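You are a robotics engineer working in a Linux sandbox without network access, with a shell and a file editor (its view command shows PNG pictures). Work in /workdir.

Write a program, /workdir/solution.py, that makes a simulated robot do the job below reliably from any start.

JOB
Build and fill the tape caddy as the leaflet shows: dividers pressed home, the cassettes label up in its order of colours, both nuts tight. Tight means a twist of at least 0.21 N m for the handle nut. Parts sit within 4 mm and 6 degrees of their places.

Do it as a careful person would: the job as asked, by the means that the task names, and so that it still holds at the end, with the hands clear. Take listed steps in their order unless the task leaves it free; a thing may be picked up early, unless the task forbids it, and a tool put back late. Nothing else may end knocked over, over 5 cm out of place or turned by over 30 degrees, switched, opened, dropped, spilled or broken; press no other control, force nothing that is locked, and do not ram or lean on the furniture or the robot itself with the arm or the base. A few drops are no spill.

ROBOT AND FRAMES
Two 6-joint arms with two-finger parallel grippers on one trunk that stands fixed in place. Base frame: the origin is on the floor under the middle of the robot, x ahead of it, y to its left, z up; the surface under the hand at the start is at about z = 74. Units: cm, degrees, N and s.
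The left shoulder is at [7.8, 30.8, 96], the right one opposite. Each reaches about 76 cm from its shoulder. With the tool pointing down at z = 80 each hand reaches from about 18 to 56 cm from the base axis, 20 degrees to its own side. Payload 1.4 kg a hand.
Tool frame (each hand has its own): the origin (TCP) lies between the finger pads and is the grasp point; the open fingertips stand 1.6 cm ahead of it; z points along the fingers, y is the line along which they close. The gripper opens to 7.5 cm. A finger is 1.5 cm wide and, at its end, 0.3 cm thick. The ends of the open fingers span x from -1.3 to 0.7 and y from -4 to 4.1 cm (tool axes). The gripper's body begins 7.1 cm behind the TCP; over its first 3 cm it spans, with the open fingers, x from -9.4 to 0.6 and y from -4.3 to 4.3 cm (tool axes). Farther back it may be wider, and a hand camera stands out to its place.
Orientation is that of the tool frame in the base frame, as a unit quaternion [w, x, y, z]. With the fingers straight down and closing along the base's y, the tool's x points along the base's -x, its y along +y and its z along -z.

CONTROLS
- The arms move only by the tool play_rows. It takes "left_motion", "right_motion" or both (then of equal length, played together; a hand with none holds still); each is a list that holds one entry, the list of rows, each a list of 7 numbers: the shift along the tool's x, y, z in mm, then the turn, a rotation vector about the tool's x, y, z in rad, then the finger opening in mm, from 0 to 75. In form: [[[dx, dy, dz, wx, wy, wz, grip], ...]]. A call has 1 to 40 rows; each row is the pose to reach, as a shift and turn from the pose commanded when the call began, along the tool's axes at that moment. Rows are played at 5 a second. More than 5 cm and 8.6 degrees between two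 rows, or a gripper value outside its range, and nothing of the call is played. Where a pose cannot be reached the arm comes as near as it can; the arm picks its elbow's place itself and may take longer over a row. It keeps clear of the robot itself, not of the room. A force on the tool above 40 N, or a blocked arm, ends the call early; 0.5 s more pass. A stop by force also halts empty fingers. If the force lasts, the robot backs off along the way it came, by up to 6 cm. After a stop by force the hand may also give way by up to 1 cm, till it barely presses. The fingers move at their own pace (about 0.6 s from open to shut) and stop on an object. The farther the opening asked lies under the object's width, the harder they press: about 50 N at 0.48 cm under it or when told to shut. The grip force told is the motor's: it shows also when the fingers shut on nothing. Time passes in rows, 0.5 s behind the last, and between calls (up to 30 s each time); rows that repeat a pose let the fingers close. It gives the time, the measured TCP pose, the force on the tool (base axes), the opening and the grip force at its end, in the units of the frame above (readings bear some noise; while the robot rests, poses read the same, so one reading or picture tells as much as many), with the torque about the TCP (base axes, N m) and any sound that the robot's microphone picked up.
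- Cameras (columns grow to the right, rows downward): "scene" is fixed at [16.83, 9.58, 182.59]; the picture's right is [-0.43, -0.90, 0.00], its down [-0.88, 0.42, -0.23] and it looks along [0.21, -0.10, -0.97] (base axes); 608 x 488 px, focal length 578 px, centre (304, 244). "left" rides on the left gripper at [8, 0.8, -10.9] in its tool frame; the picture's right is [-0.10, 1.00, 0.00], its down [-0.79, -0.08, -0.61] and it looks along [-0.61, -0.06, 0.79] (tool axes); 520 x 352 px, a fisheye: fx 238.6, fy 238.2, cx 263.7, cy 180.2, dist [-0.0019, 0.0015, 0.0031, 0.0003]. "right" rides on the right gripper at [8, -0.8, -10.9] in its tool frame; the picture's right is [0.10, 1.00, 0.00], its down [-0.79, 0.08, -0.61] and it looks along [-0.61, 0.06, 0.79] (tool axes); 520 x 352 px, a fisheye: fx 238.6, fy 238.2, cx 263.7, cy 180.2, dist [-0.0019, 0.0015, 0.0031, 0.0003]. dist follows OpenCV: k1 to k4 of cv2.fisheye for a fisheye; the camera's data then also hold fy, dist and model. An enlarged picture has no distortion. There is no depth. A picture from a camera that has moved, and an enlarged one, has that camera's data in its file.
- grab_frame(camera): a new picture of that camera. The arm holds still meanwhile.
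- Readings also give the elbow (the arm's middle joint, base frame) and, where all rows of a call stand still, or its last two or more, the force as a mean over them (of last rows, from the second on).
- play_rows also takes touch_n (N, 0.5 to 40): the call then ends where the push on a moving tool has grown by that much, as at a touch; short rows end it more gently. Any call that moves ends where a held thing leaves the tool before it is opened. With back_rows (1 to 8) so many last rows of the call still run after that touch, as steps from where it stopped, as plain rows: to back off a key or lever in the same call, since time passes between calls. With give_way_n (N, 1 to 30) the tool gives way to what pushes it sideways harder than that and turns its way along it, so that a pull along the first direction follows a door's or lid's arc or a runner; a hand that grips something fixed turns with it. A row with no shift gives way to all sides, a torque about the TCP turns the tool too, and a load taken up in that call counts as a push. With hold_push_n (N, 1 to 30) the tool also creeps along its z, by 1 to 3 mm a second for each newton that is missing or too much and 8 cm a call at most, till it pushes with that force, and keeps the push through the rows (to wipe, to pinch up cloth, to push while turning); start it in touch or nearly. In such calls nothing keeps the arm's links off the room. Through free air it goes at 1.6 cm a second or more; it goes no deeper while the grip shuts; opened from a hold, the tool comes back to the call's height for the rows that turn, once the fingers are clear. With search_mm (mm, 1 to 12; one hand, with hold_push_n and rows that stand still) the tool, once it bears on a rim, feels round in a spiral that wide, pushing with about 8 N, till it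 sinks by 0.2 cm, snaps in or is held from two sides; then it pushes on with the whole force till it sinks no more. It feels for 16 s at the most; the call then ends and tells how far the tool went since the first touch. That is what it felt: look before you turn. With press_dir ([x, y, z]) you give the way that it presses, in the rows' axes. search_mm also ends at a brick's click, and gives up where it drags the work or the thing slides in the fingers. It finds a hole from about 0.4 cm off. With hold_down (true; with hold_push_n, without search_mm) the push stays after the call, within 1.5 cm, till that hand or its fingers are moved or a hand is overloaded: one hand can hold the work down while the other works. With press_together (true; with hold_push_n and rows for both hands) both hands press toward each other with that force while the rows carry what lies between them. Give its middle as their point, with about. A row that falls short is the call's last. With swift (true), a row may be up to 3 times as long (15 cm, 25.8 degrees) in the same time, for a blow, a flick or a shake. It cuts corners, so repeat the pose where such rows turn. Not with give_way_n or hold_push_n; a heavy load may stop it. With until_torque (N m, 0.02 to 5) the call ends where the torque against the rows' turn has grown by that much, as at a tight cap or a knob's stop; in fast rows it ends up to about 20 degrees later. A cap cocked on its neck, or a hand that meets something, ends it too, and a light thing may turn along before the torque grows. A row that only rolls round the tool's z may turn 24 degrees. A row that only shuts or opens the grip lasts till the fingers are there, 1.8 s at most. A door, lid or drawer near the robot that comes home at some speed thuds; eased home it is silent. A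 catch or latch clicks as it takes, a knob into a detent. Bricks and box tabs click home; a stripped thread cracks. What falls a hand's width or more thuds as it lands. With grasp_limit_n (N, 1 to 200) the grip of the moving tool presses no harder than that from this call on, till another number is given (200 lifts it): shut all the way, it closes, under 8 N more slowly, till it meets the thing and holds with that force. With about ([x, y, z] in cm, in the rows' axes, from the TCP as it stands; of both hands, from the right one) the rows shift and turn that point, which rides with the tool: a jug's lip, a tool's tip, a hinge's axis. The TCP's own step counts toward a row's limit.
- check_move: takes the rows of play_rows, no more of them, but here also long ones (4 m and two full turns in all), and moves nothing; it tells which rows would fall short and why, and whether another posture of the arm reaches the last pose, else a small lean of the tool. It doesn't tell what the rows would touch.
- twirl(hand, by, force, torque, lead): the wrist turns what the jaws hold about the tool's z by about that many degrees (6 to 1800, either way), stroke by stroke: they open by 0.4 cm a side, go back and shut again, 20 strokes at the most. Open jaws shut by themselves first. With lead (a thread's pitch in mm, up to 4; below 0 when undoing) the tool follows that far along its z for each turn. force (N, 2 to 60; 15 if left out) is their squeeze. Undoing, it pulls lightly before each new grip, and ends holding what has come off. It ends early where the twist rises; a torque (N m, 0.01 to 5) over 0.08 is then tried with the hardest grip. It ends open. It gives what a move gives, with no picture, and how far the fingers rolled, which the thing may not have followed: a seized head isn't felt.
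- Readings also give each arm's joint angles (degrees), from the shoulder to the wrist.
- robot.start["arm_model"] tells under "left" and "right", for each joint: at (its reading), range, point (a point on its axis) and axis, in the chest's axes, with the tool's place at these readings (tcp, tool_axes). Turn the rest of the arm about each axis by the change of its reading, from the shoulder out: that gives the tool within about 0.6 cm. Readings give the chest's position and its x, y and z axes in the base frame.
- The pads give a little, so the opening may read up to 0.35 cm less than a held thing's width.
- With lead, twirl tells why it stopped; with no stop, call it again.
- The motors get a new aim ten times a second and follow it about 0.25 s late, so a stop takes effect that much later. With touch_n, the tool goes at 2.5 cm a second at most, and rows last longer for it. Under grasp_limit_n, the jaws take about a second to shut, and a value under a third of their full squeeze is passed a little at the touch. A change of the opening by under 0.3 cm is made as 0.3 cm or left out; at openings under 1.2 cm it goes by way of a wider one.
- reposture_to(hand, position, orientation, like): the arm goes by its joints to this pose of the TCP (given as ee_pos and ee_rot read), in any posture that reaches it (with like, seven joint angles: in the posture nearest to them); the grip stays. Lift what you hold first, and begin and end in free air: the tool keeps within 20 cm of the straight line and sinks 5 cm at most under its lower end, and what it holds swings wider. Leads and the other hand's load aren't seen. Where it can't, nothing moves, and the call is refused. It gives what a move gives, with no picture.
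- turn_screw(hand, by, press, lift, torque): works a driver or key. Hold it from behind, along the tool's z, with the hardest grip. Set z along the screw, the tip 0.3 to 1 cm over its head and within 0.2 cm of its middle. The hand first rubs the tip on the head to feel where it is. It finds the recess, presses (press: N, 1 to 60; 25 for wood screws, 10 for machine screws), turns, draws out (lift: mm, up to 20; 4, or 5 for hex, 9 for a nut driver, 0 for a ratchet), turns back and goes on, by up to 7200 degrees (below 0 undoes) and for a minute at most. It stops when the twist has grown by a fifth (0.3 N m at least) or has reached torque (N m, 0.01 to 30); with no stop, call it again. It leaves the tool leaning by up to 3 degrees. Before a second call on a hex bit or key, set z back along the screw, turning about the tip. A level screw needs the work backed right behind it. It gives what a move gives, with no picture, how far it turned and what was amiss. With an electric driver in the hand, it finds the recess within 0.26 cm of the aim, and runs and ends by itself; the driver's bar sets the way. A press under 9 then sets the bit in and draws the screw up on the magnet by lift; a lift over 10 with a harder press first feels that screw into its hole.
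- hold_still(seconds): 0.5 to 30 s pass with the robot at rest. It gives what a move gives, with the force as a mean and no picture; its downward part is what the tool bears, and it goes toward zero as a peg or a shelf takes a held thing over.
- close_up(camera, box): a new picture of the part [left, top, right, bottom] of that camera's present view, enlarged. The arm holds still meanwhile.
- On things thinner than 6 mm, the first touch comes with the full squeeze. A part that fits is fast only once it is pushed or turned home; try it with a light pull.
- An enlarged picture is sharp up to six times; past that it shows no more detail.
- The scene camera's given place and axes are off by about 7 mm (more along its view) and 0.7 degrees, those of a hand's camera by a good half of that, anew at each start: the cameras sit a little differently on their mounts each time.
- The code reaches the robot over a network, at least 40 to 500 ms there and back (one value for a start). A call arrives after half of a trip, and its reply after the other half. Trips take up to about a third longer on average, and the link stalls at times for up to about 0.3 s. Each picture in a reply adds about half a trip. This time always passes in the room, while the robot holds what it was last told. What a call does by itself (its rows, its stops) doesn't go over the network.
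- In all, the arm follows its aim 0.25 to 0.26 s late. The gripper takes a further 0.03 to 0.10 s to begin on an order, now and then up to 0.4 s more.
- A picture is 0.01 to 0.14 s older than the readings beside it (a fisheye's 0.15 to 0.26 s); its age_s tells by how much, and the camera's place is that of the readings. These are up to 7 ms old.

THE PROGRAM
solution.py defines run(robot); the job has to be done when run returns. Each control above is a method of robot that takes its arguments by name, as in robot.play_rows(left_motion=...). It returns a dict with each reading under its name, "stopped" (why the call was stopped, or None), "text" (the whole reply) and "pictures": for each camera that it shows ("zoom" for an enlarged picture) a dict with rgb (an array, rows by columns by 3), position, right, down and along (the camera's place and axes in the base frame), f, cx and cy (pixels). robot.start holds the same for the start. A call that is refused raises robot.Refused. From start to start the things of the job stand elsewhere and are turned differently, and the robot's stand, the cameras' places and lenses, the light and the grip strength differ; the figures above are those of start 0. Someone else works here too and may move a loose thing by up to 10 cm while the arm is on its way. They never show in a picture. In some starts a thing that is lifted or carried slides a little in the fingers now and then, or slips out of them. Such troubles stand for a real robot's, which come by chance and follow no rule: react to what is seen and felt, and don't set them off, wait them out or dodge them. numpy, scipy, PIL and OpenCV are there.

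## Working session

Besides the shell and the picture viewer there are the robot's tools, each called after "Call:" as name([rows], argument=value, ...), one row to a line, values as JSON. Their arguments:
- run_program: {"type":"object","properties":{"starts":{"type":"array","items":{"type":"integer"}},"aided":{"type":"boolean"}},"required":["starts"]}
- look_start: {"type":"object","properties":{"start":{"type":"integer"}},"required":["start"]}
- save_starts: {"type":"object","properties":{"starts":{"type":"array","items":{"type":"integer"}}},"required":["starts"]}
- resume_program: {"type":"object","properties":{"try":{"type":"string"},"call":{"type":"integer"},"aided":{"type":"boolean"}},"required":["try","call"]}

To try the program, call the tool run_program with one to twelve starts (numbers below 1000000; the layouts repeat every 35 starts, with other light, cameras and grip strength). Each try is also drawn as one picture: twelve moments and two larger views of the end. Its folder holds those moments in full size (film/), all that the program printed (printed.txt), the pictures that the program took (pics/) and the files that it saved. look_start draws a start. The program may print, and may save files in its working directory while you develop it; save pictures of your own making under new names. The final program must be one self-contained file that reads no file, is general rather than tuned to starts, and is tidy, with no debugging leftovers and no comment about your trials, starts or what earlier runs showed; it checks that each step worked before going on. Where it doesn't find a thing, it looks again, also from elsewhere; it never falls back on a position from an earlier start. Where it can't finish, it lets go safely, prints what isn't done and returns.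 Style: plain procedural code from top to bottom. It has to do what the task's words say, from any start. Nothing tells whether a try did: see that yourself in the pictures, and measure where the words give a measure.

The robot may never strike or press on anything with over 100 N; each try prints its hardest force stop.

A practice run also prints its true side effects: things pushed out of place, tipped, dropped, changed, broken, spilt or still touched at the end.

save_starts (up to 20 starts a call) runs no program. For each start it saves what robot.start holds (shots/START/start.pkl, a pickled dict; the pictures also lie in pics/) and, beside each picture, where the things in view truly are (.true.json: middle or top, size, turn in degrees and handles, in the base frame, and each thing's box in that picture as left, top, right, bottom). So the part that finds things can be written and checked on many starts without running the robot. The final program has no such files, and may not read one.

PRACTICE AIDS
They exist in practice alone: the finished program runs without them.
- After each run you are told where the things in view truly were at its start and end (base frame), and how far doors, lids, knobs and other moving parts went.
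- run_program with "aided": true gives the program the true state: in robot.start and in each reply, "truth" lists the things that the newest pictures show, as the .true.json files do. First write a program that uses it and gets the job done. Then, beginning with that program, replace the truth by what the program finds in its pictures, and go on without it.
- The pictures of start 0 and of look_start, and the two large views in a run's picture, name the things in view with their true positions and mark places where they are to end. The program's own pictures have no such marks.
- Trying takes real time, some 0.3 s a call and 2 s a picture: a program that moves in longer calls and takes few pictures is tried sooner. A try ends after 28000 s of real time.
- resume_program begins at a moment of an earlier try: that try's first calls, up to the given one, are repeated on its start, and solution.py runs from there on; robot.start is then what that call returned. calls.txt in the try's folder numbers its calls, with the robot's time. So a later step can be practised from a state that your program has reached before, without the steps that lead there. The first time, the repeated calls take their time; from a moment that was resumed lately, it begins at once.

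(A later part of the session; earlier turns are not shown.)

```bash
cd /workdir && cat src/move.py
```

```text
# ---------------------------------------------------------------- moving without touching

ROOM = {"clock": 0.0, "snaps": 0, "unsure": 0.0, "moved": set(), "outline": np.zeros((0, 2))}
LINK = {}


def other(hand):
    return HANDS[hand == "left"]


def blocks_of(name):
    return [(where(name) @ T, half) for T, half in THING[name]["blocks"]]


def obstacles(without=()):
    """Boxes to keep off: the robot's stand, the walls at the table's ends and all things not in a hand."""
    ends = ROOM["outline"][:, 1].min(initial=-55), ROOM["outline"][:, 1].max(initial=58)
    boxes = [(shift([4, 0, 85]), np.array([13.0, 50.0, 8.0]))]
    boxes += [(shift([6, y, 96]), np.full(3, 9.0)) for y in (-30, 30)]
    boxes += [(shift([40, y + 21 * np.sign(y), 100]), np.array([70.0, 20.0, 70.0])) for y in ends]
    if "leaflet" not in THING:
        boxes.append((shift([80, 0, TABLE]), np.array([20.0, 50.0, 28.0])))
    return boxes + [b for name in THING if name not in without and PARENT[name] not in HANDS for b in blocks_of(name)]


def place_balls(T, balls):
    points = balls[:, :3] @ np.swapaxes(T[..., :3, :3], -1, -2) + T[..., None, :3, 3]
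    return np.concatenate([points, np.broadcast_to(balls[:, 3:], points.shape[:-1] + (1,))], -1)


def box_gap(points, T, half):
    d = np.abs((points - T[:3, 3]) @ T[:3, :3]) - half
    return np.linalg.norm(np.maximum(d, 0), axis=-1) + np.minimum(d.max(-1), 0)


def clearance(balls, boxes, limit=3.0):
    """The least distance, up to limit, from balls (..., n, 4) to the table and the boxes."""
    flat = balls.reshape(-1, 4)
    x, y, low, wide = flat[:, 0], flat[:, 1], flat[:, 2] - flat[:, 3] - limit, flat[:, 3] + limit
    gap = np.minimum(low + limit - TABLE, limit)
    if len(flat):
        left, right = (flat[:, :2] - wide[:, None]).min(0), (flat[:, :2] + wide[:, None]).max(0)
        for T, half in boxes:
            reach, c = np.abs(T[:3, :3]) @ half, T[:3, 3]
            if (c[:2] + reach[:2] > left).all() and (c[:2] - reach[:2] < right).all():
                near = np.flatnonzero((low < c[2] + reach[2]) & (np.abs(y - c[1]) < reach[1] + wide))
                near = near[np.abs(x[near] - c[0]) < reach[0] + wide[near]]
                gap[near] = np.minimum(gap[near], box_gap(flat[near, :3], T, half) - flat[near, 3])
    return gap.reshape(balls.shape[:-1]).min(-1)


def tool_at(hand, q):
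    return foot_error(hand) @ forward(hand, q + VALUE[hand + " zero"])[0]


def carried_balls(hand):
    balls = hand_balls(hand, round(max(ARM[hand]["gap"], ARM[hand]["grip"] / 10), 1))
    held = ARM[hand]["held"]
    return balls if held is None else np.vstack([balls, place_balls(VALUE[held], part_balls(THING[held]["kind"]))])


def bulk(hand, q):
    """A whole arm as a few big balls, to keep the two arms apart."""
    side = 0.85 if hand == "left" else -0.85
    tool = [(0, 0, 0, 3.0), (-2, 3, -4, 4.0), (-2, -3, -4, 4.0), (-7, 3, -7, 4.0), (-7, -3, -7, 4.0),
            (-4.4, 0, -12, 4.5), (3, side, -12, 2.5), (8.6, side, -11.8, 2.5)]
    held = ARM[hand]["held"]
    if held is not None:
        tool += [(*p[:3], 1.0) for p in place_balls(VALUE[held], part_balls(THING[held]["kind"]))[::5]]
    return np.concatenate([place_balls(tool_at(hand, q), np.array(tool)), arm_balls(hand, q)], -2)


def arms_gap(mine, theirs):
    d = np.linalg.norm(mine[..., :, None, :3] - theirs[:, :3], axis=-1) - mine[..., :, None, 3] - theirs[:, 3]
    return d.min((-1, -2))


def posture_gaps(hand, q, boxes):
    """Three clearances of an arm with what it carries: from the boxes, from the other arm, and from the space in
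    which a thing could stand while its place is unknown."""
    balls = np.concatenate([place_balls(tool_at(hand, q), carried_balls(hand)), arm_balls(hand, q)[..., :-3, :]], -2)
    theirs = bulk(other(hand), np.array([ARM[other(hand)]["joints"], *ARM[other(hand)]["claims"]])).reshape(-1, 4)
    unsure = [(shift([60, 0, TABLE]), np.array([40.0, 80.0, ROOM["unsure"]]))] if ROOM["unsure"] else []
    return np.stack([clearance(balls, boxes), arms_gap(bulk(hand, q), theirs) - 2.5, clearance(balls, unsure)], -1)


def posture_gap(hand, q, boxes):
    return posture_gaps(hand, q, boxes).min(-1)


def travel(a, b):
    """About how far the gripper moves between two postures, in cm."""
    return np.linalg.norm((b - a) * [50, 50, 38, 25, 22, 12], axis=-1)


def between(a, b, step):
    n = int(travel(a, b) / step) + 1
    return a + np.outer(np.arange(1, n + 1) / n, b - a)


def higher(hand, q, height):
    """A posture higher up, its tool leaning further if the wrist's range asks for it."""
    T = tool_at(hand, q)
    out = unit((T[:3, 3] - ARM[hand]["foot"]) * [1, 1, 0])
    for lean in np.arange(0, 50, 8) * DEG:
        found, room = solve(hand, pose(rot(lean * np.cross(out, UP)) @ T[:3, :3], T[:3, 3] + height * UP))
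        if room > 1:
            return found
    return q + np.array([0, -height / 50, 0, 0, 0, 0])


def roomier(hand, q, boxes):
    """A posture near q from which the way up is freer."""
    steps = np.vstack([0 * UP, RANDOM.normal([0, 0, 0.5], 1.3, (40, 3))])
    near, room = solve(hand, shift(steps) @ tool_at(hand, q))
    gaps = posture_gap(hand, q + np.multiply.outer([0.15, 0.3, 0.5, 0.75, 1], near - q), boxes)
    usable = (room > 0.5) & (gaps.min(0) > gaps[0, 0] - 0.03)
    overhead = posture_gap(hand, solve(hand, up(np.array([[2.0], [5.0], [9.0]])) @ tool_at(hand, near))[0], boxes)
    worth = np.minimum(gaps[-1], overhead.min(0)) - 0.05 * np.linalg.norm(steps, axis=1)
    return near[np.argmax(np.where(usable, worth, -99))]


def awkward(hand, q):
    """Whether postures are near to where the arm flips: the wrist over the arm's foot, or the elbow straight."""
    heading = np.stack([np.cos(q[..., 0]), ARM[hand]["side"] * np.sin(q[..., 0])], -1)
    out = (arm_balls(hand, q)[..., 0, :2] - ARM[hand]["foot"][:2]) * heading
    return (out.sum(-1) < 7) | (q[..., 2] < ARM[hand]["bend"] + 3 * DEG)


def find_route(hand, goal):
    """Corner postures of a clear way to the goal posture, or None. The margin may shrink near both ends."""
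    start, boxes = ARM[hand]["joints"], obstacles()
    ends = posture_gaps(hand, np.array([start, goal]), boxes)[:, None] - 0.15
    low, high = ARM[hand]["range"].T + np.array([[0.05], [-0.05]])

    def clear(corners, margin):
        for step in (6.0, 1.0 if margin > 1 else 0.5):
            q = np.vstack([between(a, b, step) for a, b in zip(corners, corners[1:])])
            gone = travel(np.array([start, goal])[:, None], q)[..., None]
            need = np.maximum(ends + 0.12 * gone, np.minimum(ends + 0.28 * margin * gone, 0)).min(0)
            flips = awkward(hand, q) & (gone[0, :, 0] > 8)
            if flips.any() or (posture_gaps(hand, q, boxes) < np.minimum(need, margin)).any():
                return False
        return True

    for margin, sidestep in ((2.5, False), (1.2, False), (1.2, True), (0.6, False), (0.6, True), (0.25, True)):
        first, last = [roomier(hand, q, boxes) if sidestep else q for q in (start, goal)]
        lifts = [[higher(hand, q, height) for height in (0, 4, 9, 15, 22)] for q in (first, last)]
        middles = sorted(([a, b] for a in lifts[0] for b in lifts[1]),
                         key=lambda ab: travel(first, ab[0]) + travel(*ab) + travel(ab[1], last))
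        for _ in range(100):
            a, b = (lift[RANDOM.integers(5)] for lift in lifts)
            via = (a + b) / 2 + RANDOM.normal([0, -0.2, 0, 0, 0, 0], [0.25, 0.2, 0.3, 0.4, 0.4, 0.4])
            middles.append([a, np.clip(via, low, high), b])
        for middle in middles:
            if clear([start, first, *middle, last, goal], margin):
                return [start, first, *middle, last, goal]
    return None


def take_in(reply):
    for hand in HANDS:
        note_joints(hand, inverse(hand, read_pose(reply, hand))[0])
        ARM[hand]["gap"] = reply[hand + "_finger_gap"]
        ARM[hand]["force"] = np.array(reply.get(hand + "_mean force", reply[hand + "_force"]))
        held = ARM[hand]["held"]
        if held and ARM[hand]["gap"] < THING[held]["width"] - 0.5:
            THING[held].setdefault("fell from", where(held))
    ROOM["clock"] = reply["clock"]
    ROOM["snaps"] += "snap" in str(reply.get("heard"))
    return reply


def holding(name):
    return name in THING and PARENT[name] in HANDS and "fell from" not in THING[name]


def cut_short(reply):
    return bool(reply["stopped"]) or any("reach" in key for key in reply)


def allowed(hand, T):
    """Poses as they are, or else turned and shifted till the joints stay within their ranges."""
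    low, high = ARM[hand]["range"].T + np.array([[0.5], [-0.5]]) * DEG
    low[2] = ARM[hand]["bend"] + 5 * DEG
    T = np.array(T)
    for keep_place in (True, True, False):
        q = inverse(hand, T)[0]
        beyond, within = ((q < low) | (q > high)).any(-1), forward(hand, np.clip(q, low, high))[0]
        T = np.where(beyond[..., None, None], pose(within[..., :3, :3], T[..., :3, 3]) if keep_place else within, T)
    return T


def anchor(hand, T):
    """Set the robot's own command to a known pose: rows count from it, and a call cut short leaves it unknown."""
    x, y, z, w = Rotation.from_matrix(T[:3, :3]).as_quat().tolist()
    ARM[hand].update(command=T, adrift=False)
    try:
        take_in(LINK["robot"].reposture_to(hand=hand, position=T[:3, 3].tolist(), orientation=[w, x, y, z],
                                           like=np.insert(np.degrees(inverse(hand, T)[0]), 2, 0).tolist()))
    except LINK["robot"].Refused:
        log("ADRIFT", hand)
        ARM[hand]["adrift"] = True


def play(hand, poses, **options):
    """Play commanded poses as rows, in as many calls as it takes. Gives the last reply."""
    a, poses = ARM[hand], list(allowed(hand, poses))
    poses = [T for A, B in zip([a["command"]] + poses, poses) for T in line(A, B, 4.8, 8.2 * DEG)]
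    while True:
        rows = []
        for T in poses[:40]:
            d = offset(a["command"], T)
            if np.linalg.norm(d[3:]) > 2.6:
                break
            rows.append([float(x) for x in (*(10 * d[:3]), *d[3:], a["grip"])])
        reply = take_in(LINK["robot"].play_rows(**{hand + "_motion": [rows]}, **options))
        a["command"], poses = poses[len(rows) - 1], poses[len(rows):]
        if cut_short(reply):
            anchor(hand, allowed(hand, read_pose(reply, hand)))
            anchor(other(hand), ARM[other(hand)]["command"])
        if cut_short(reply) or not poses:
            return reply


def rows_through(hand, postures, step):
    """Commanded poses along a fine chain of postures: at most step cm apart, and closer at both ends."""
    T = np.concatenate([ARM[hand]["command"][None], forward(hand, postures)[0]])
    d = inv(T[:-1]) @ T[1:]
    turn = np.arccos(np.clip((np.trace(d[:, :3, :3], axis1=1, axis2=2) - 1) / 2, -1, 1))
    length = np.r_[0, np.cumsum(np.maximum(np.linalg.norm(d[:, :3, 3], axis=1) / step, turn / (6.5 * DEG)))]
    marks, at = [], 0.0
    while at < length[-1]:
        at += min(1.0, 0.3 + 0.6 * at, 0.25 + 0.4 * (length[-1] - at))
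        marks.append(min(np.searchsorted(length, at), len(T) - 1))
    return list(T[marks]) + [T[-1]]


def go(hand, goal, short=0):
    """Move to a posture round whatever is in the way, or to so many cm short of it. Tells whether it got there."""
    a, corners = ARM[hand], find_route(hand, goal)
    if corners is None or a["held"] and not holding(a["held"]):
        log("NO ROUTE", hand)
        return False
    corners = [q for q, before in zip(corners[1:], corners) if travel(q, before) > 0.3][:-1] + [goal]
    chain = np.vstack([between(p, q, 0.25) for p, q in zip([inverse(hand, a["command"])[0]] + corners, corners)])
    chain = chain[:max(len(chain) - 4 * short, 0)]
    if len(chain) and cut_short(play(hand, rows_through(hand, chain, 3.0 if a["held"] else 4.2))):
        return False
    if a["adrift"] or np.linalg.norm((forward(hand, a["joints"])[0] - a["command"])[:3, 3]) > 0.9:
        log("ANCHOR", hand, (forward(hand, a["joints"])[0] - a["command"])[:3, 3], a["force"])
        anchor(hand, a["command"])
    a["unrest"] = a["unrest"][-30:] + [abs(a["force"][2])]
    return True


def line(A, B, step, turn=4 * DEG):
    d = offset(A, B)
    n = int(max(np.linalg.norm(d[:3]) / step, np.linalg.norm(d[3:]) / turn)) + 1
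    return [moved(A, d * k / n) for k in range(1, n + 1)]


def reading_for(hand, T):
    return forward(hand, solve_exactly(hand, T))[0]


def set_grip(hand, cm, **options):
    ARM[hand]["grip"] = float(np.clip(10 * cm, 0, 75))
    return play(hand, [ARM[hand]["command"]] * 3, **options)


PARK = np.radians([-35, -16, 114, 74, 90, 0])


def park(hand):
    return travel(ARM[hand]["joints"], PARK) < 2 or go(hand, PARK)


def reach(hand, goal, also=(), short=0):
    """Go to a posture. The other arm first makes way if it is near that one or those that are to follow."""
    theirs = bulk(other(hand), ARM[other(hand)]["joints"])
    if arms_gap(bulk(hand, np.array([goal, *also])), theirs).min() < 5:
        park(other(hand))
    return go(hand, goal, short) or park(other(hand)) and go(hand, goal, short)


def nudge(hand, T, step=0.6, gain=1.0):
    """Move the true tool straight to T, keeping the lead that the command has over the arm."""
    goal = moved(ARM[hand]["command"], gain * offset(where(hand), T))
    return play(hand, line(ARM[hand]["command"], goal, step) + [goal])


def follow(hand, poses):
    """Move the true tool through the poses, keeping the lead that the command has in each joint."""
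    lead = inverse(hand, ARM[hand]["command"])[0] - ARM[hand]["joints"]
    poses = forward(hand, np.array([solve_exactly(hand, T) for T in poses]) + lead)[0]
    return play(hand, [*poses, poses[-1]])


def lag(hand):
    """How far the tool stands above its command; it grows with what the tool presses on."""
    return forward(hand, ARM[hand]["joints"])[0][2, 3] - ARM[hand]["command"][2, 3]


def rise(hand, height):
    """Lift the tool straight up, as far as the arm allows."""
    T = where(hand)
    heights = np.linspace(0, height, 12)
    room = solve(hand, shift(np.outer(heights, UP)) @ T)[1]
    top = heights[max(np.argmax(np.r_[room[1:], -1] < 0.5), 1)]
    start = ARM[hand]["command"]
    low, high = (reading_for(hand, shift(h * UP) @ T) for h in (min(top, 1.0), top))
    return play(hand, line(start, low, 0.5) + line(low, high, 1.2) + [high])
```

```bash
cd /workdir && cat src/plan.py src/state.py
```

```text
# ---------------------------------------------------------------- choosing grasps and regrasps

PAD = np.array([(x, 0, z, 0) for z in np.arange(1.45, -1.6, -0.3)
                for x in np.arange(0.45, -0.7 - 0.85 * (1.6 - z), -0.3)])
PICK_PATH = [shift(h * UP) for h in (0, 1.5, 3.5)]


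@lru_cache(None)
def grasps(kind):
    """Tool poses in a part's frame, with the width to grip and a cost for each."""
    half, found, angles = np.array(SIZE[kind]) / 2, [], np.arange(72) * 5 * DEG
    palm = np.array([(x, 0, -5.6, 0) for x in range(-9, 2)])
    for i in ([1] if kind in ROUND else np.flatnonzero(half < 3.5)):
        plane = [(i + 1) % 3, (i + 2) % 3]
        face = dict(nut=np.array([0.5, 0.7]), bottle=np.array([1.5, 0.7])).get(kind, half[plane])
        spots = [np.linspace(-1, 1, min(2 * int(h / 1.6) + 3, 9)) * (h - min(0.9, 0.5 * h)) for h in face]
        spots = dict(nut=[(0, 0.15, 0.3, 0.5, -0.15, -0.3, -0.45, -0.62), (-0.4, -0.2, 0, 0.2, 0.4)],
                     bottle=[(-0.8, 0, 0.7), (0,)]).get(kind, spots)
        for sign in ((1,) if kind in ROUND else (1, -1)):
            R = np.zeros((72, 3, 3))
            R[:, i, 1], R[:, plane, 2] = sign, np.column_stack([np.cos(angles), np.sin(angles)])
            R[:, :, 0] = np.cross(R[:, :, 1], R[:, :, 2])
            for centre in np.stack(np.meshgrid(*spots), -1).reshape(-1, 2) @ np.eye(3)[plane]:
                T = pose(R, centre - R[:, :, 2])
                pads = place_balls(T, PAD)[..., :3]
                inside = (np.abs(pads[..., plane]) < face).all(-1)
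                area = 0.09 * inside.sum(1)
                middle = (pads * inside[..., None]).sum(1) / np.maximum(inside.sum(1), 1)[:, None]
                cost = 0.35 / np.maximum(area, 0.3) + 0.03 * np.linalg.norm(middle, axis=1) + 0.25 * (area > 5)
                cost += 0.6 * (half[i] > 3.2) + (1.5 * np.abs(middle[:, 0]) if kind in ROUND else 0)
                ok = (area > 0.55) & (box_gap(place_balls(T, palm)[..., :3], np.eye(4), half).min(1) > 0.3)
                if kind == "nut":
                    ok, T = ok & (centre[2] * R[:, 2, 2] <= 0), up(0.25) @ T
                found += [(g, 2 * half[i], c) for g, c in zip(T[ok], cost[ok])]
    return tuple(np.array(v) for v in zip(*found))


def opening_for(kind, width):
    return np.minimum(width + (0.9 if kind == "cassette" else 1.4), 7.5)


@lru_cache(None)
def rests(kind):
    """The ways a part may be put down on the table: its pose, a cost for how easily it tips or rolls, and the grasps
    that keep the fingers level and the gripper off the table."""
    half, G, found = np.array(SIZE[kind]) / 2, grasps(kind)[0], []
    turns = [(0, 0, 0), (0, 90, 0), (0, -90, 0), (180, 0, 0), (90, 0, 0), (-90, 0, 0)]
    for R in [rot(np.radians(turn)) for turn in turns[:dict(bottle=3, nut=4).get(kind, 6)]]:
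        extent = np.abs(R) @ half
        T = pose(R, UP * (TABLE + extent[2]))
        ok = (np.abs((T @ G)[:, 2, 1]) < 0.1) & ((T @ G)[:, 2, 2] < 0.1)
        ok[ok] = clearance(place_balls(T @ G[ok], hand_balls("left", 3.0)), []) > 0.17
        if extent[2] / extent[:2].min() < 6.5:
            found.append((T, 0.04 * extent[2] / extent[:2].min() + 0.4 * (kind in ROUND and abs(R[2, 2]) < 0.5), ok))
    return found


def reach_cost(hand, T, path):
    """A cost for tool poses from the room in the arm's joints along a path; infinite where there is none."""
    room = np.min([solve(hand, step @ T)[1] for step in path], 0)
    cost = 0.5 * np.clip(1 - room / 16, 0, 1) ** 2 + 0.15 * (1 + T[..., 2, 2]) + 0.6 * (room < 4)
    return np.where(room > 1.5, cost, np.inf)


def crowd_cost(hand, T, opening, path, boxes):
    """A cost for tool poses from how near the gripper and the arm come to other things along a path."""
    gap = np.full(len(T), 1.5)
    for step in path:
        for width in np.unique(opening):
            some = np.flatnonzero((opening == width) & (gap > 0.17))
            there = step @ T[some]
            balls = [place_balls(there, hand_balls(hand, width)), arm_balls(hand, solve(hand, there)[0])[..., :5, :]]
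            gap[some] = np.minimum(gap[some], clearance(np.concatenate(balls, -2), boxes, 1.5))
    return np.where(gap > 0.17, 0.25 * (1 - gap / 1.5) + 0.06 / np.maximum(gap, 0.1), np.inf)


def can_pick(name, boxes):
    """Whether either hand could pick a part up from between these boxes."""
    kind = THING[name]["kind"]
    G, width, _ = grasps(kind)
    for turn in range(0, 360, 15 if kind in ROUND else 360):
        T = where(name) @ spin(turn * DEG) @ G
        for hand in HANDS:
            some = (np.abs(T[:, 2, 1]) < 0.5) & (T[:, 2, 2] < 0.25) & (reach_cost(hand, T, PICK_PATH[::2]) < 0.7)
            if np.any(crowd_cost(hand, T[some], opening_for(kind, width[some]), PICK_PATH, boxes) < 0.45):
                return True
    return False


def free_spots(kind, boxes, count):
    """Places on the table, spread out, with the most room round them."""
    x, y = np.meshgrid(np.arange(24, 62, 1.5), np.arange(-48, 48, 1.5))
    P = np.column_stack([x.ravel(), y.ravel(), np.full(x.size, TABLE + 0.5)])
    room = np.min([box_gap(P, T, half) for T, half in boxes], 0)
    near, far = np.sort([np.hypot(*(P - ARM[hand]["foot"])[:, :2].T) for hand in HANDS], 0)
    need = min(max(SIZE[kind][:2]) / 2, 5)
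    score = np.minimum(room, 11) - 0.4 * np.maximum(near - 42, 0) - 0.04 * np.maximum(far - 48, 0)
    score[(room < need + 1.5) | (table_margin(P) < need + 2)] = -np.inf
    spots = []
    for k in range(count):
        best = np.argmax(score - 0.5 * np.maximum(far - 48, 0) * (k % 3 == 1))
        if np.isfinite(score[best]):
            spots.append(P[best] * [1, 1, 0])
            score -= 6 * np.exp(-np.sum((P - P[best]) ** 2, 1) / 7.0 ** 2)
            score[best] = -np.inf
    return spots


def table_poses(kind, boxes, count):
    """Poses in which a part could be put down: (pose, cost, usable grasps, number of the place)."""
    found = []
    for spot in free_spots(kind, boxes, count):
        near = [(T, half) for T, half in boxes if box_gap(spot + TABLE * UP, T, half) < max(SIZE[kind]) + 2]
        for rest, toll, usable in rests(kind):
            T = shift(spot) @ spin(np.arange(0, 360, 20) * DEG) @ rest
            P = place_balls(T, part_balls(kind))[..., :3]
            room = np.min([table_margin(P).min(1)] + [box_gap(P, *block).min(1) for block in near], 0)
            found += [(t, toll, usable, len(found) + k * (kind not in ROUND or abs(rest[2, 2]) < 0.5))
                      for k, t in enumerate(T[room > 1.3])]
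    return found


def plan_transfer(name, goals, path, liking=None, without=(), spots=9, whim=0.0):
    """The cheapest chain of picks and puts that brings a part to one of the goal poses, where the hand follows
    the path. Gives a list of steps (hand, pose picked at, grasp, width, pose put at)."""
    kind, holder = THING[name]["kind"], PARENT[name]
    boxes, (G, width, own) = obstacles([name, *without]), grasps(kind)
    own = own + whim * RANDOM.random(len(own))
    starts = [where(name) @ spin(a * DEG) for a in range(0, 360, 15 if kind in ROUND else 360)]
    if holder in HANDS:
        G, width, own = np.r_[G, [inv(VALUE[name])]], np.r_[width, THING[name]["width"]], np.r_[own, 0]
        starts = starts[:1]
    places, n = starts + list(goals), len(G)
    ends, group = len(places), [0] * len(starts) + [1] * len(goals)

    def costs(T, some, steps):
        return np.concatenate([reach_cost(hand, T @ G[some], steps) + own[some] + 0.5 for hand in HANDS], -1)

    def check(k, columns, row):
        """Add to a place's costs what its surroundings ask."""
        for h, hand in enumerate(HANDS):
            some = np.flatnonzero((columns // n == h) & np.isfinite(row))
            g, at_goal = columns[some] % n, group[k] == 1
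            row[some] += crowd_cost(hand, places[k] @ G[g], opening_for(kind, width[g]),
                                    path if at_goal else PICK_PATH, boxes)
            row[some] += liking(places[k], G[g]) if liking and at_goal else 0

    def cheapest(M):
        at, trail, best = np.where(np.equal(group, 0), 0.0, np.inf), [], (np.inf, [])
        for _ in range(4):
            picked = (at[:, None] + M).min(0)
            placed = (picked + M).min(1)
            trail.append((at, picked, placed))
            k = np.argmin(np.where(np.equal(group, 1), placed, np.inf))
            if group[k] == 1 and placed[k] < best[0]:
                best = (placed[k], [])
                for step in range(len(trail) - 1, -1, -1):
                    g = np.argmin(trail[step][1] + M[k])
                    source = np.argmin(trail[step][0] + M[:, g])
                    best[1].insert(0, (source, g, k))
                    k = np.argmin(np.where(np.equal(group, group[source]), trail[step - 1][2], np.inf))
            at = np.full(max(group) + 1, np.inf)
            np.minimum.at(at, group, placed)
            at[:2] = np.inf
            at = at[group]
            if at.min() + 1.4 > best[0]:
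                break
        return best

    columns, M = np.arange(2 * n), np.full((ends, 2 * n), np.inf, np.float32)
    for k, T in enumerate(places):
        some = np.flatnonzero((np.abs((T @ G)[:, 2, 1]) < 0.5) & ((T @ G)[:, 2, 2] < 0.25))
        if k == 0 and holder in HANDS:
            M[0, HANDS.index(holder) * n + n - 1] = 0
            continue
        if group[k] and not spots:
            some = some[np.isfinite(M[:len(starts)].min(0).reshape(2, n).min(0)[some])]
        M[k, np.r_[some, some + n]] = costs(T, some, path if group[k] else PICK_PATH[::2])
        check(k, columns, M[k])
    total, chain = cheapest(M)
    first, last = M[:len(starts)].min(0), M[len(starts):].min(0)
    if total > 3.4 and spots and np.isfinite(first.min() + last.min()):
        staged, rng = table_poses(kind, boxes, spots), np.random.default_rng(0)
        usable = {id(u): np.r_[u, True][:n] for _, _, u, _ in staged}
        wanted = np.zeros(n, bool)
        for u in usable.values():
            for cost in (*first.reshape(2, n), *last.reshape(2, n), own):
                order = np.argsort(np.where(u, cost + 0.4 * rng.random(n), np.inf))[:22]
                wanted[order[np.isfinite(cost[order])]] = True
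        some = np.flatnonzero(wanted | (first.reshape(2, n).min(0) == 0))
        columns = np.r_[some, some + n]
        M = np.vstack([M[:, columns], np.full((len(staged), len(columns)), np.inf, np.float32)])
        places, group = places + [p[0] for p in staged], group + [2 + p[3] for p in staged]
        for key, u in usable.items():
            rows, inner = np.flatnonzero([id(p[2]) == key for p in staged]), np.flatnonzero(u[some])
            T = np.array(places)[ends + rows, None]
            cost = costs(T, some[inner], PICK_PATH[::2]) + staged[rows[0]][1] + 0.15
            cost[np.tile((np.abs((T @ G[some[inner]])[..., 2, 1]) > 0.35), 2)] = np.inf
            M[np.ix_(ends + rows, np.r_[inner, inner + len(some)])] = cost
        checked = set(range(ends))
        while True:
            total, chain = cheapest(M)
            doubtful = {k for step in chain for k in step[::2]} - checked
            if not doubtful:
                break
            for k in doubtful:
                check(k, columns, M[k])
            checked |= doubtful
            if len(checked) > ends + 250:
                M[[k not in checked for k in range(len(M))]] = np.inf
    log("COST", total)
    return [(HANDS[columns[g] // n], places[a], G[columns[g] % n], width[columns[g] % n], places[b])
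            for a, g, b in chain]


# ---------------------------------------------------------------- the filter: calibration and poses

VALUE, BLOCK, PARENT, THING, LAST_SEEN = {}, {}, {}, {}, {}
FILTER = {"cov": np.zeros((0, 0))}


def variances(cm, degrees):
    return np.diag(np.r_[np.broadcast_to(cm, 3), np.broadcast_to(degrees, 3) * DEG] ** 2)


def set_block(name, value, cov, parent=None):
    """Start or restart six states of the filter: a pose in its parent's frame, or one number for each joint."""
    if name not in BLOCK:
        BLOCK[name] = slice(len(FILTER["cov"]), len(FILTER["cov"]) + 6)
        FILTER["cov"] = np.pad(FILTER["cov"], (0, 6))
    own, P = BLOCK[name], FILTER["cov"]
    P[own, :] = P[:, own] = 0
    P[own, own] = cov
    VALUE[name], PARENT[name] = value, parent


def loosen(name, cov):
    FILTER["cov"][BLOCK[name], BLOCK[name]] += cov


def level_cov(T, cm, degrees, lean=0.03):
    """The uncertainty, in its own axes, of a thing that rests on a level surface."""
    A = adjoint(pose(T[:3, :3].T, 0 * UP))
    return A @ variances([cm, cm, 0.1 * lean], [lean, lean, degrees]) @ A.T


PLAY = np.array([0.08, 0.06, 0.06, 0.15, 0.12, 0.2]) * DEG


def start_filter(start):
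    load_arms(start)
    set_block("scene camera", camera_pose(start["pictures"]["scene"]), variances([0.6, 0.6, 1.0], 0.6))
    for hand in HANDS:
        a, tool = ARM[hand], read_pose(start, hand)
        a.update(mount=inv(tool) @ camera_pose(start["pictures"][hand]), lens=start["pictures"][hand], command=tool,
                 joints=inverse(hand, tool)[0], gap=start[hand + "_finger_gap"], grip=75.0, held=None,
                 adrift=False, claims=[], force=np.zeros(3), unrest=[2.0])
        set_block(hand + " foot", shift(a["foot"]), variances(0.7, [0.6, 0.9, 0.2]))
        set_block(hand + " zero", np.zeros(6), variances(np.array([0.8, 0.8, 0.8]) * DEG, 2.2))
        set_block(hand + " sag", np.array([0, 0.04, 0.02, 0.55, 0.7, 0.5]) * DEG,
                  variances(np.array([0.01, 0.05, 0.08]) * DEG, [0.3, 0.3, 0.5]))
        set_block(hand + " play", np.zeros(6), np.diag(PLAY ** 2))
        set_block(hand + " camera", a["mount"], variances(0.3, 0.35), hand)


def note_joints(hand, q):
    """Take in new joint readings. What was known of a joint's play fades as the joint moves."""
    keep = np.exp(-np.abs(q - ARM[hand]["joints"]) / (3 * DEG))
    own, P = BLOCK[hand + " play"], FILTER["cov"]
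    P[own, :] *= keep[:, None]
    P[:, own] *= keep
    P[own, own] += np.diag(PLAY ** 2 * (1 - keep ** 2))
    VALUE[hand + " play"] = VALUE[hand + " play"] * keep
    ARM[hand]["joints"] = q


def foot_error(hand):
    return VALUE[hand + " foot"] @ shift(-ARM[hand]["foot"])


def joint_error(hand, q):
    return VALUE[hand + " zero"] + VALUE[hand + " sag"] * gravity_torques(hand, q) + VALUE[hand + " play"]


def frame(name):
    """The true pose of a hand, a camera or a thing, and how it moves with the filter's states."""
    if name is None:
        return np.eye(4), np.zeros((6, len(FILTER["cov"])))
    if name not in HANDS:
        T, J = frame(PARENT[name])
        T = T @ VALUE[name]
        J[:, BLOCK[name]] += adjoint(T)
        return T, J
    q, J = ARM[name]["joints"], frame(None)[1]
    T, points, axes = forward(name, q + joint_error(name, q))
    screws = adjoint(foot_error(name)) @ np.vstack([np.cross(points, axes).T, axes.T])
    J[:, BLOCK[name + " zero"]] = J[:, BLOCK[name + " play"]] = screws
    J[:, BLOCK[name + " sag"]] = screws * gravity_torques(name, q)
    J[:, BLOCK[name + " foot"]] = adjoint(VALUE[name + " foot"])
    return foot_error(name) @ T, J


def where(name):
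    if name in HANDS:
        return frame(name)[0]
    return VALUE[name] if PARENT[name] is None else where(PARENT[name]) @ VALUE[name]


def relative(a, b):
    """The pose of b as seen from a, its rates with the filter's states and its covariance in b's axes."""
    (Ta, Ja), (Tb, Jb) = frame(a), frame(b)
    H = adjoint(inv(Tb)) @ (Jb - Ja)
    return inv(Ta) @ Tb, H, H @ FILTER["cov"] @ H.T


def update_filter(H, before, change, after):
    """A measurement has changed a relative pose by change, and its covariance from before to after."""
    gain = np.linalg.solve(before, H @ FILTER["cov"]).T
    P = FILTER["cov"] - gain @ (before - after) @ gain.T
    FILTER["cov"] = (P + P.T) / 2
    step = gain @ change
    for name, own in BLOCK.items():
        VALUE[name] = moved(VALUE[name], step[own]) if VALUE[name].ndim == 2 else VALUE[name] + step[own]


def solve(hand, T):
    """Rough joint readings that bring the true tool to the poses T, and the room left to the limits."""
    return inverse(hand, inv(foot_error(hand)) @ T, VALUE[hand + " zero"])


def solve_exactly(hand, T):
    q = inverse(hand, inv(foot_error(hand)) @ T)[0]
    return q - joint_error(hand, q - joint_error(hand, q))


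def turn_block(name, F):
    """Give a thing other axes, turned by F, without changing what is known of it."""
    A, own, P = adjoint(inv(F)), BLOCK[name], FILTER["cov"]
    VALUE[name] = VALUE[name] @ F
    P[own, :] = A @ P[own, :]
    P[:, own] = P[:, own] @ A.T


def tie(name, to, noise):
    """Make a new thing's error follow that of the frame it was found from, but for the noise."""
    _, H, cov = relative(to, name)
    P, gain = FILTER["cov"], np.zeros(H.T.shape)
    gain[BLOCK[name]] = np.linalg.solve(cov + noise, H @ P).T[BLOCK[name]]
    A = np.eye(len(P)) - gain @ H
    FILTER["cov"] = A @ P @ A.T + gain @ noise @ gain.T


def attach(name, parent):
    """From now on a thing rides with this hand or thing (None: it stays where it is)."""
    T, H, cov = relative(parent, name)
    own, P = BLOCK[name], FILTER["cov"]
    cross = H @ P
    P[own, :], P[:, own] = cross, cross.T
    P[own, own] = cov
    VALUE[name], PARENT[name] = T, parent


def observe(a, b, T, noise):
    """Tell the filter that b lies at T as seen from a, with this covariance in b's axes."""
    T0, H, cov = relative(a, b)
    gain = cov @ np.linalg.inv(cov + noise)
    update_filter(H, cov, gain @ offset(T0, T), cov - gain @ cov)
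```

```bash
cd /workdir && cat rng.sh ev.sh; ./rng.sh 039_start74 874 925 'sink' 170 | head -120
```

```text
#!/bin/bash
# rng.sh run from to [drop] [width]
awk -F'[][ ]' -v a=$2 -v b=$3 '$2>=a && $2<=b' /workdir/runs/$1/log.txt | grep -Ev "${4:-checkpoint}" | cut -c1-${5:-190}
for d in "$@"; do echo "== $d"; grep -E "SETBACK|BLOCKED|LOST|FAILED|LEFT|CRASH|ODD|ANCHOR|ADRIFT|NO ROUTE|SHIFTED|RELOCATE|confirm|ASIDE|SHUT|not workable|ORDER|STROKE|DRAG|HOOK|FLIP [^d]" runs/$d/log.txt | grep -v "'heard': 'snap'" | sed "s/; the commanded pose is now the measured one//; s/ORDER \['green', 'red', 'blue', 'yellow', 'purple', 'orange', 'black'\]/ORDER ok/" | cut -c1-150; done
[874 1291s 80] inspected yellow left [0.86 0.28 0.87 0.32 0.89 0.26] 129 [ 0.17 -0.21  0.26 -0.23 -0.05  0.07]
[874 1291s 80] track left yellow share 0.85 133 surprise 1.51 [ 0.03 -0.08  0.04 -0.33 -0.42  0.12] 
[874 1291s 80] DONE yellow
[874 1291s 80] checkpoint 
[875 1291s 81] track scene base share 0.891 46 surprise 0.176 [-0.    0.    0.   -0.02  0.02  0.01] 
[875 1291s 81] track scene rack share 0.946 56 surprise 0.752 [-0.03  0.02 -0.04 -0.03 -0.02 -0.1 ] 
[875 1291s 81] track scene bottle share 0.923 26 surprise 0.0724 [ 0.05 -0.01 -0.06 -0.   -0.05  0.  ] 
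[875 1291s 81] track scene handle share 1 13 surprise 0.0681 [ 0.01 -0.01 -0.   -0.01  0.    0.02] 
[875 1291s 81] COST 3.32
[875 1291s 81] PLAN purple 0 [('left', 1.7, [54.8, -0.7, 79.5])]
[877 1298s 81] track scene base share 0.891 46 surprise 0.183 [-0.    0.    0.   -0.03  0.02  0.  ] 
[877 1298s 81] track scene rack share 0.982 56 surprise 0.514 [-0.03  0.01 -0.02 -0.04 -0.01  0.07] 
[877 1298s 81] track scene bottle share 0.923 26 surprise 0.0719 [ 0.04 -0.01 -0.05  0.03 -0.04  0.  ] 
[877 1298s 81] track scene handle share 0.923 13 surprise 0.0217 [ 0.01 -0.   -0.   -0.01 -0.    0.  ] 
[877 1298s 81] track scene nut 1 share 1 22 surprise 0.141 [ 0.03 -0.27 -0.24  0.04  0.01  0.  ] 
[877 1298s 81] track scene nut 2 share 1 22 surprise 0.14 [ 0.19  0.18 -0.24 -0.02  0.04  0.  ] 
[878 1298s 81] track left purple share 0.991 106 surprise 3.38 [ 0.07  0.09  0.03  0.24  0.19 -0.04] 
[878 1298s 81] track left nut 1 share 0.955 22 surprise 3.21 [-0.01 -0.11 -0.11  0.04 -0.09  0.09] 
[878 1298s 81] holes purple 1 0.837 [0.37] True False 1.4
[880 1301s 82] track left purple share 0.818 198 surprise 4.57 [-0.03  0.12  0.12  0.12  0.32 -0.13] 
[880 1301s 82] settled 0 0.0627 [ 1.1 -0.4 -1.4]
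[884 1306s 82] track left purple share 0.963 80 surprise 8.97 [ 0.14 -0.16 -0.07 -0.31 -0.16 -0.19] 
[885 1307s 82] settled 1 0.0906 [0.6 0.  0.4]
[886 1309s 82] gripped purple 1.66 1.7
[888 1312s 82] track left purple share 0.949 99 surprise 1.99 [-0.   -0.02  0.03 -0.18  0.26 -0.43] 
[890 1318s 82] track scene base share 0.867 45 surprise 0.277 [ 0.   -0.    0.01 -0.03  0.03  0.  ] 
[890 1318s 82] track scene rack share 0.978 46 surprise 0.524 [-0.03  0.01 -0.02 -0.03 -0.02  0.06] 
[890 1318s 82] track scene bottle share 0.923 26 surprise 0.155 [ 0.08 -0.02 -0.09  0.   -0.07  0.  ] 
[890 1318s 82] track scene handle share 1 13 surprise 0.0184 [ 0.   -0.   -0.   -0.01 -0.01  0.01] 
[892 1320s 82] track left purple share 0.929 99 surprise 0.2 [-0.   -0.01  0.01 -0.01  0.07  0.01] 
[893 1320s 82] track left base share 0.875 24 surprise 12.5 [-0.07  0.08  0.04 -0.01 -0.26  0.43] 
[894 1320s 82] track left base share 0.842 19 surprise 5.61 [ 0.   -0.02  0.01 -0.16 -0.17  0.07] 
[894 1320s 82] track left divider 4 share 1 15 surprise 3.86 [-0.07 -0.02  0.01 -0.07  0.17  0.06] 
[894 1320s 82] track left purple share 0.947 95 surprise 0.0851 [-0.   -0.    0.    0.05  0.04  0.01] 
[894 1320s 82] sighted left doubt 0.039 [ 0.33 -0.4   8.15  0.27 -0.01 -0.66]
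[896 1324s 82] settled 2 0.15 [ 2.1 -4.2 -0.6]
[898 1326s 82] track left base share 0.87 23 surprise 10.5 [-0.03  0.04 -0.09  0.   -0.22  0.3 ] 
[899 1326s 82] track left base share 0.882 17 surprise 0.355 [-0.    0.01  0.   -0.   -0.02  0.02] 
[899 1326s 82] track left divider 4 share 0.875 32 surprise 11.8 [-0.1  -0.01  0.05  0.18  0.04 -0.28] 
[899 1326s 82] track left purple share 0.823 96 surprise 0.22 [ 0.    0.    0.    0.06  0.02 -0.02] 
[899 1326s 83] sighted left doubt 0.034 [ 0.05  0.24  4.94 -0.08 -0.04  0.01]
[900 1326s 83] track scene base share 0.93 43 surprise 0.596 [ 0.01 -0.    0.01 -0.04  0.   -0.04] 
[901 1326s 83] track scene base share 0.833 60 surprise 1.54 [ 0.    0.02 -0.01 -0.07  0.02 -0.02] 
[901 1326s 83] track scene divider 3 share 0.677 31 surprise 1.53 [-0.02  0.02  0.02 -0.05 -0.1   0.12] 
[901 1326s 83] track scene purple share 0.692 26 surprise 1.38e+04 [ 0.09  0.64 -3.06 19.87  2.3   3.46] WIDE
[901 1326s 83] sighted scene doubt 0.940 [ 0.12  0.95  1.8  19.81  2.21  3.46]
[903 1332s 83] track right base share 0.938 48 surprise 2.61 [-0.05 -0.09 -0.09 -0.29  0.17 -0.08] 
[904 1332s 83] track right base share 0.842 38 surprise 3.7 [ 0.02 -0.01  0.04  0.21 -0.03  0.03] 
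[904 1332s 83] track right divider 3 share 0.862 58 surprise 1.96 [ 0.   -0.01  0.   -0.26 -0.05  0.08] 
[904 1332s 83] track right purple share 0.221 149 surprise 2.68 [ 0.04 -0.42  0.51 -1.53 -0.16  0.36] 
[904 1332s 83] sighted right doubt 0.940 [ 0.12  0.93  1.83 19.81  2.25  3.34]
[906 1338s 83] play_rows ODD {'heard': 'pop'}
[906 1338s 83] settled 2 3.85 [ 5.5 -4.6 13.2]
[906 1338s 83] ASIDE [-2.99 -1.17]
[906 1338s 83] BLOCKED purple 1.8
[908 1342s 84] track left purple share 0.122 181 surprise 8.19 [ 0.11 -1.16  1.93 -6.07 -0.43  1.1 ] 
[909 1342s 84] track left base share 0.667 447 surprise 317 [-1.75 -0.49 -0.24 -0.5   1.3   0.03] WIDE
[910 1342s 84] track scene base share 0.734 447 surprise 519 [-1.11 -0.35 -0.02  0.09  0.04  0.2 ] WIDE
[910 1342s 85] SHIFTED base
[912 1347s 85] track left purple share 0.39 159 surprise 6.3 [-0.06  0.57 -1.59  1.74  0.13 -0.4 ] 
[912 1347s 85] SETBACK fit
[913 1347s 100] RELOCATE base scene [0.75 0.75 0.75 0.75 0.75 0.75 0.75 0.75 0.75 0.75 0.75 0.75]
[913 1347s 101] COST 2.63
[913 1347s 101] PLAN purple 0 [('left', 1.7, [45.0, -10.5, 77.4]), ('right', 1.7, [53.9, 0.1, 79.5])]
[914 1369s 104] NO ROUTE left
[914 1369s 107] NO ROUTE left
[915 1369s 107] track left purple share 0.356 160 surprise 6.39 [-0.06  0.65 -1.62  3.05  0.18 -0.48] 
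[915 1369s 108] COST 2.63
[915 1369s 108] PLAN purple 0 [('left', 1.7, [45.0, -10.5, 77.4]), ('right', 1.7, [53.9, 0.1, 79.5])]
[915 1369s 111] NO ROUTE left
[915 1369s 114] NO ROUTE left
[916 1369s 114] track left purple share 0.369 157 surprise 6.19 [-0.06  0.66 -1.64  2.96  0.18 -0.53] 
[916 1369s 114] COST 2.63
[916 1369s 114] PLAN purple 0 [('left', 1.7, [45.0, -10.5, 77.4]), ('right', 1.7, [53.9, 0.1, 79.5])]
[916 1369s 117] NO ROUTE left
[916 1369s 120] NO ROUTE left
[917 1369s 121] track left purple share 0.366 161 surprise 6.19 [-0.06  0.64 -1.61  3.1   0.16 -0.5 ] 
[917 1369s 121] COST 2.63
[917 1369s 121] PLAN purple 0 [('left', 1.7, [45.0, -10.5, 77.4]), ('right', 1.7, [53.9, 0.1, 79.5])]
[917 1369s 124] NO ROUTE left
[917 1369s 127] NO ROUTE left
[918 1369s 127] track left purple share 0.348 164 surprise 5.18 [-0.08  0.87 -1.56  4.73  0.3  -0.75] 
[918 1369s 128] COST 2.63
[918 1369s 128] PLAN purple 0 [('left', 1.7, [45.0, -10.5, 77.4]), ('right', 1.7, [53.9, 0.1, 79.5])]
[918 1369s 131] NO ROUTE left
[918 1369s 134] NO ROUTE left
[919 1369s 134] track left purple share 0.36 164 surprise 5.12 [-0.09  0.88 -1.54  4.69  0.29 -0.8 ] 
[919 1369s 135] COST 2.63
[919 1369s 135] PLAN purple 0 [('left', 1.7, [45.0, -10.5, 77.4]), ('right', 1.7, [53.9, 0.1, 79.5])]
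[919 1369s 137] NO ROUTE left
[919 1369s 140] NO ROUTE left
[920 1369s 141] track left purple share 0.355 166 surprise 5.33 [-0.08  0.74 -1.48  2.62  0.16 -0.66] 
[920 1369s 141] COST 2.63
[920 1369s 141] PLAN purple 0 [('left', 1.7, [45.0, -10.5, 77.4]), ('right', 1.7, [53.9, 0.1, 79.5])]
[920 1369s 144] NO ROUTE left
[920 1369s 147] NO ROUTE left
[921 1369s 147] track left purple share 0.358 165 surprise 5.15 [-0.08  0.86 -1.57  4.3   0.27 -0.85] 
[921 1369s 148] COST 2.63
[921 1369s 148] PLAN purple 0 [('left', 1.7, [45.0, -10.5, 77.4]), ('right', 1.7, [53.9, 0.1, 79.5])]
[921 1369s 151] NO ROUTE left
[921 1369s 153] NO ROUTE left
[922 1369s 153] track left purple share 0.357 168 surprise 5.75 [-0.08  0.79 -1.51  2.51  0.21 -0.75] 
[922 1369s 154] COST 2.63
[922 1369s 154] PLAN purple 0 [('left', 1.7, [45.0, -10.5, 77.4]), ('right', 1.7, [53.9, 0.1, 79.5])]
[922 1369s 157] NO ROUTE left
[922 1369s 159] NO ROUTE left
[923 1369s 160] track left purple share 0.345 165 surprise 5.34 [-0.06  0.66 -1.58  2.95  0.18 -0.5 ] 
[923 1369s 160] FAILED purple
[923 1369s 160] COST inf
[923 1369s 160] ASIDE PLAN purple []
[923 1369s 160] COST inf
[923 1369s 160] ASIDE PLAN purple []
[923 1369s 161] COST 0.576
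[923 1369s 161] ASIDE PLAN purple [('left', 1.7, [45.0, -10.5, 77.4])]
[923 1369s 164] NO ROUTE left
[923 1369s 166] NO ROUTE left
[924 1369s 167] track left purple share 0.335 167 surprise 5.14 [-0.08  0.78 -1.52  3.1   0.24 -0.62] 
[924 1369s 169] COST 0.576
[924 1369s 169] ASIDE PLAN purple [('left', 1.7, [45.0, -10.5, 77.4])]
[924 1369s 172] NO ROUTE left
```

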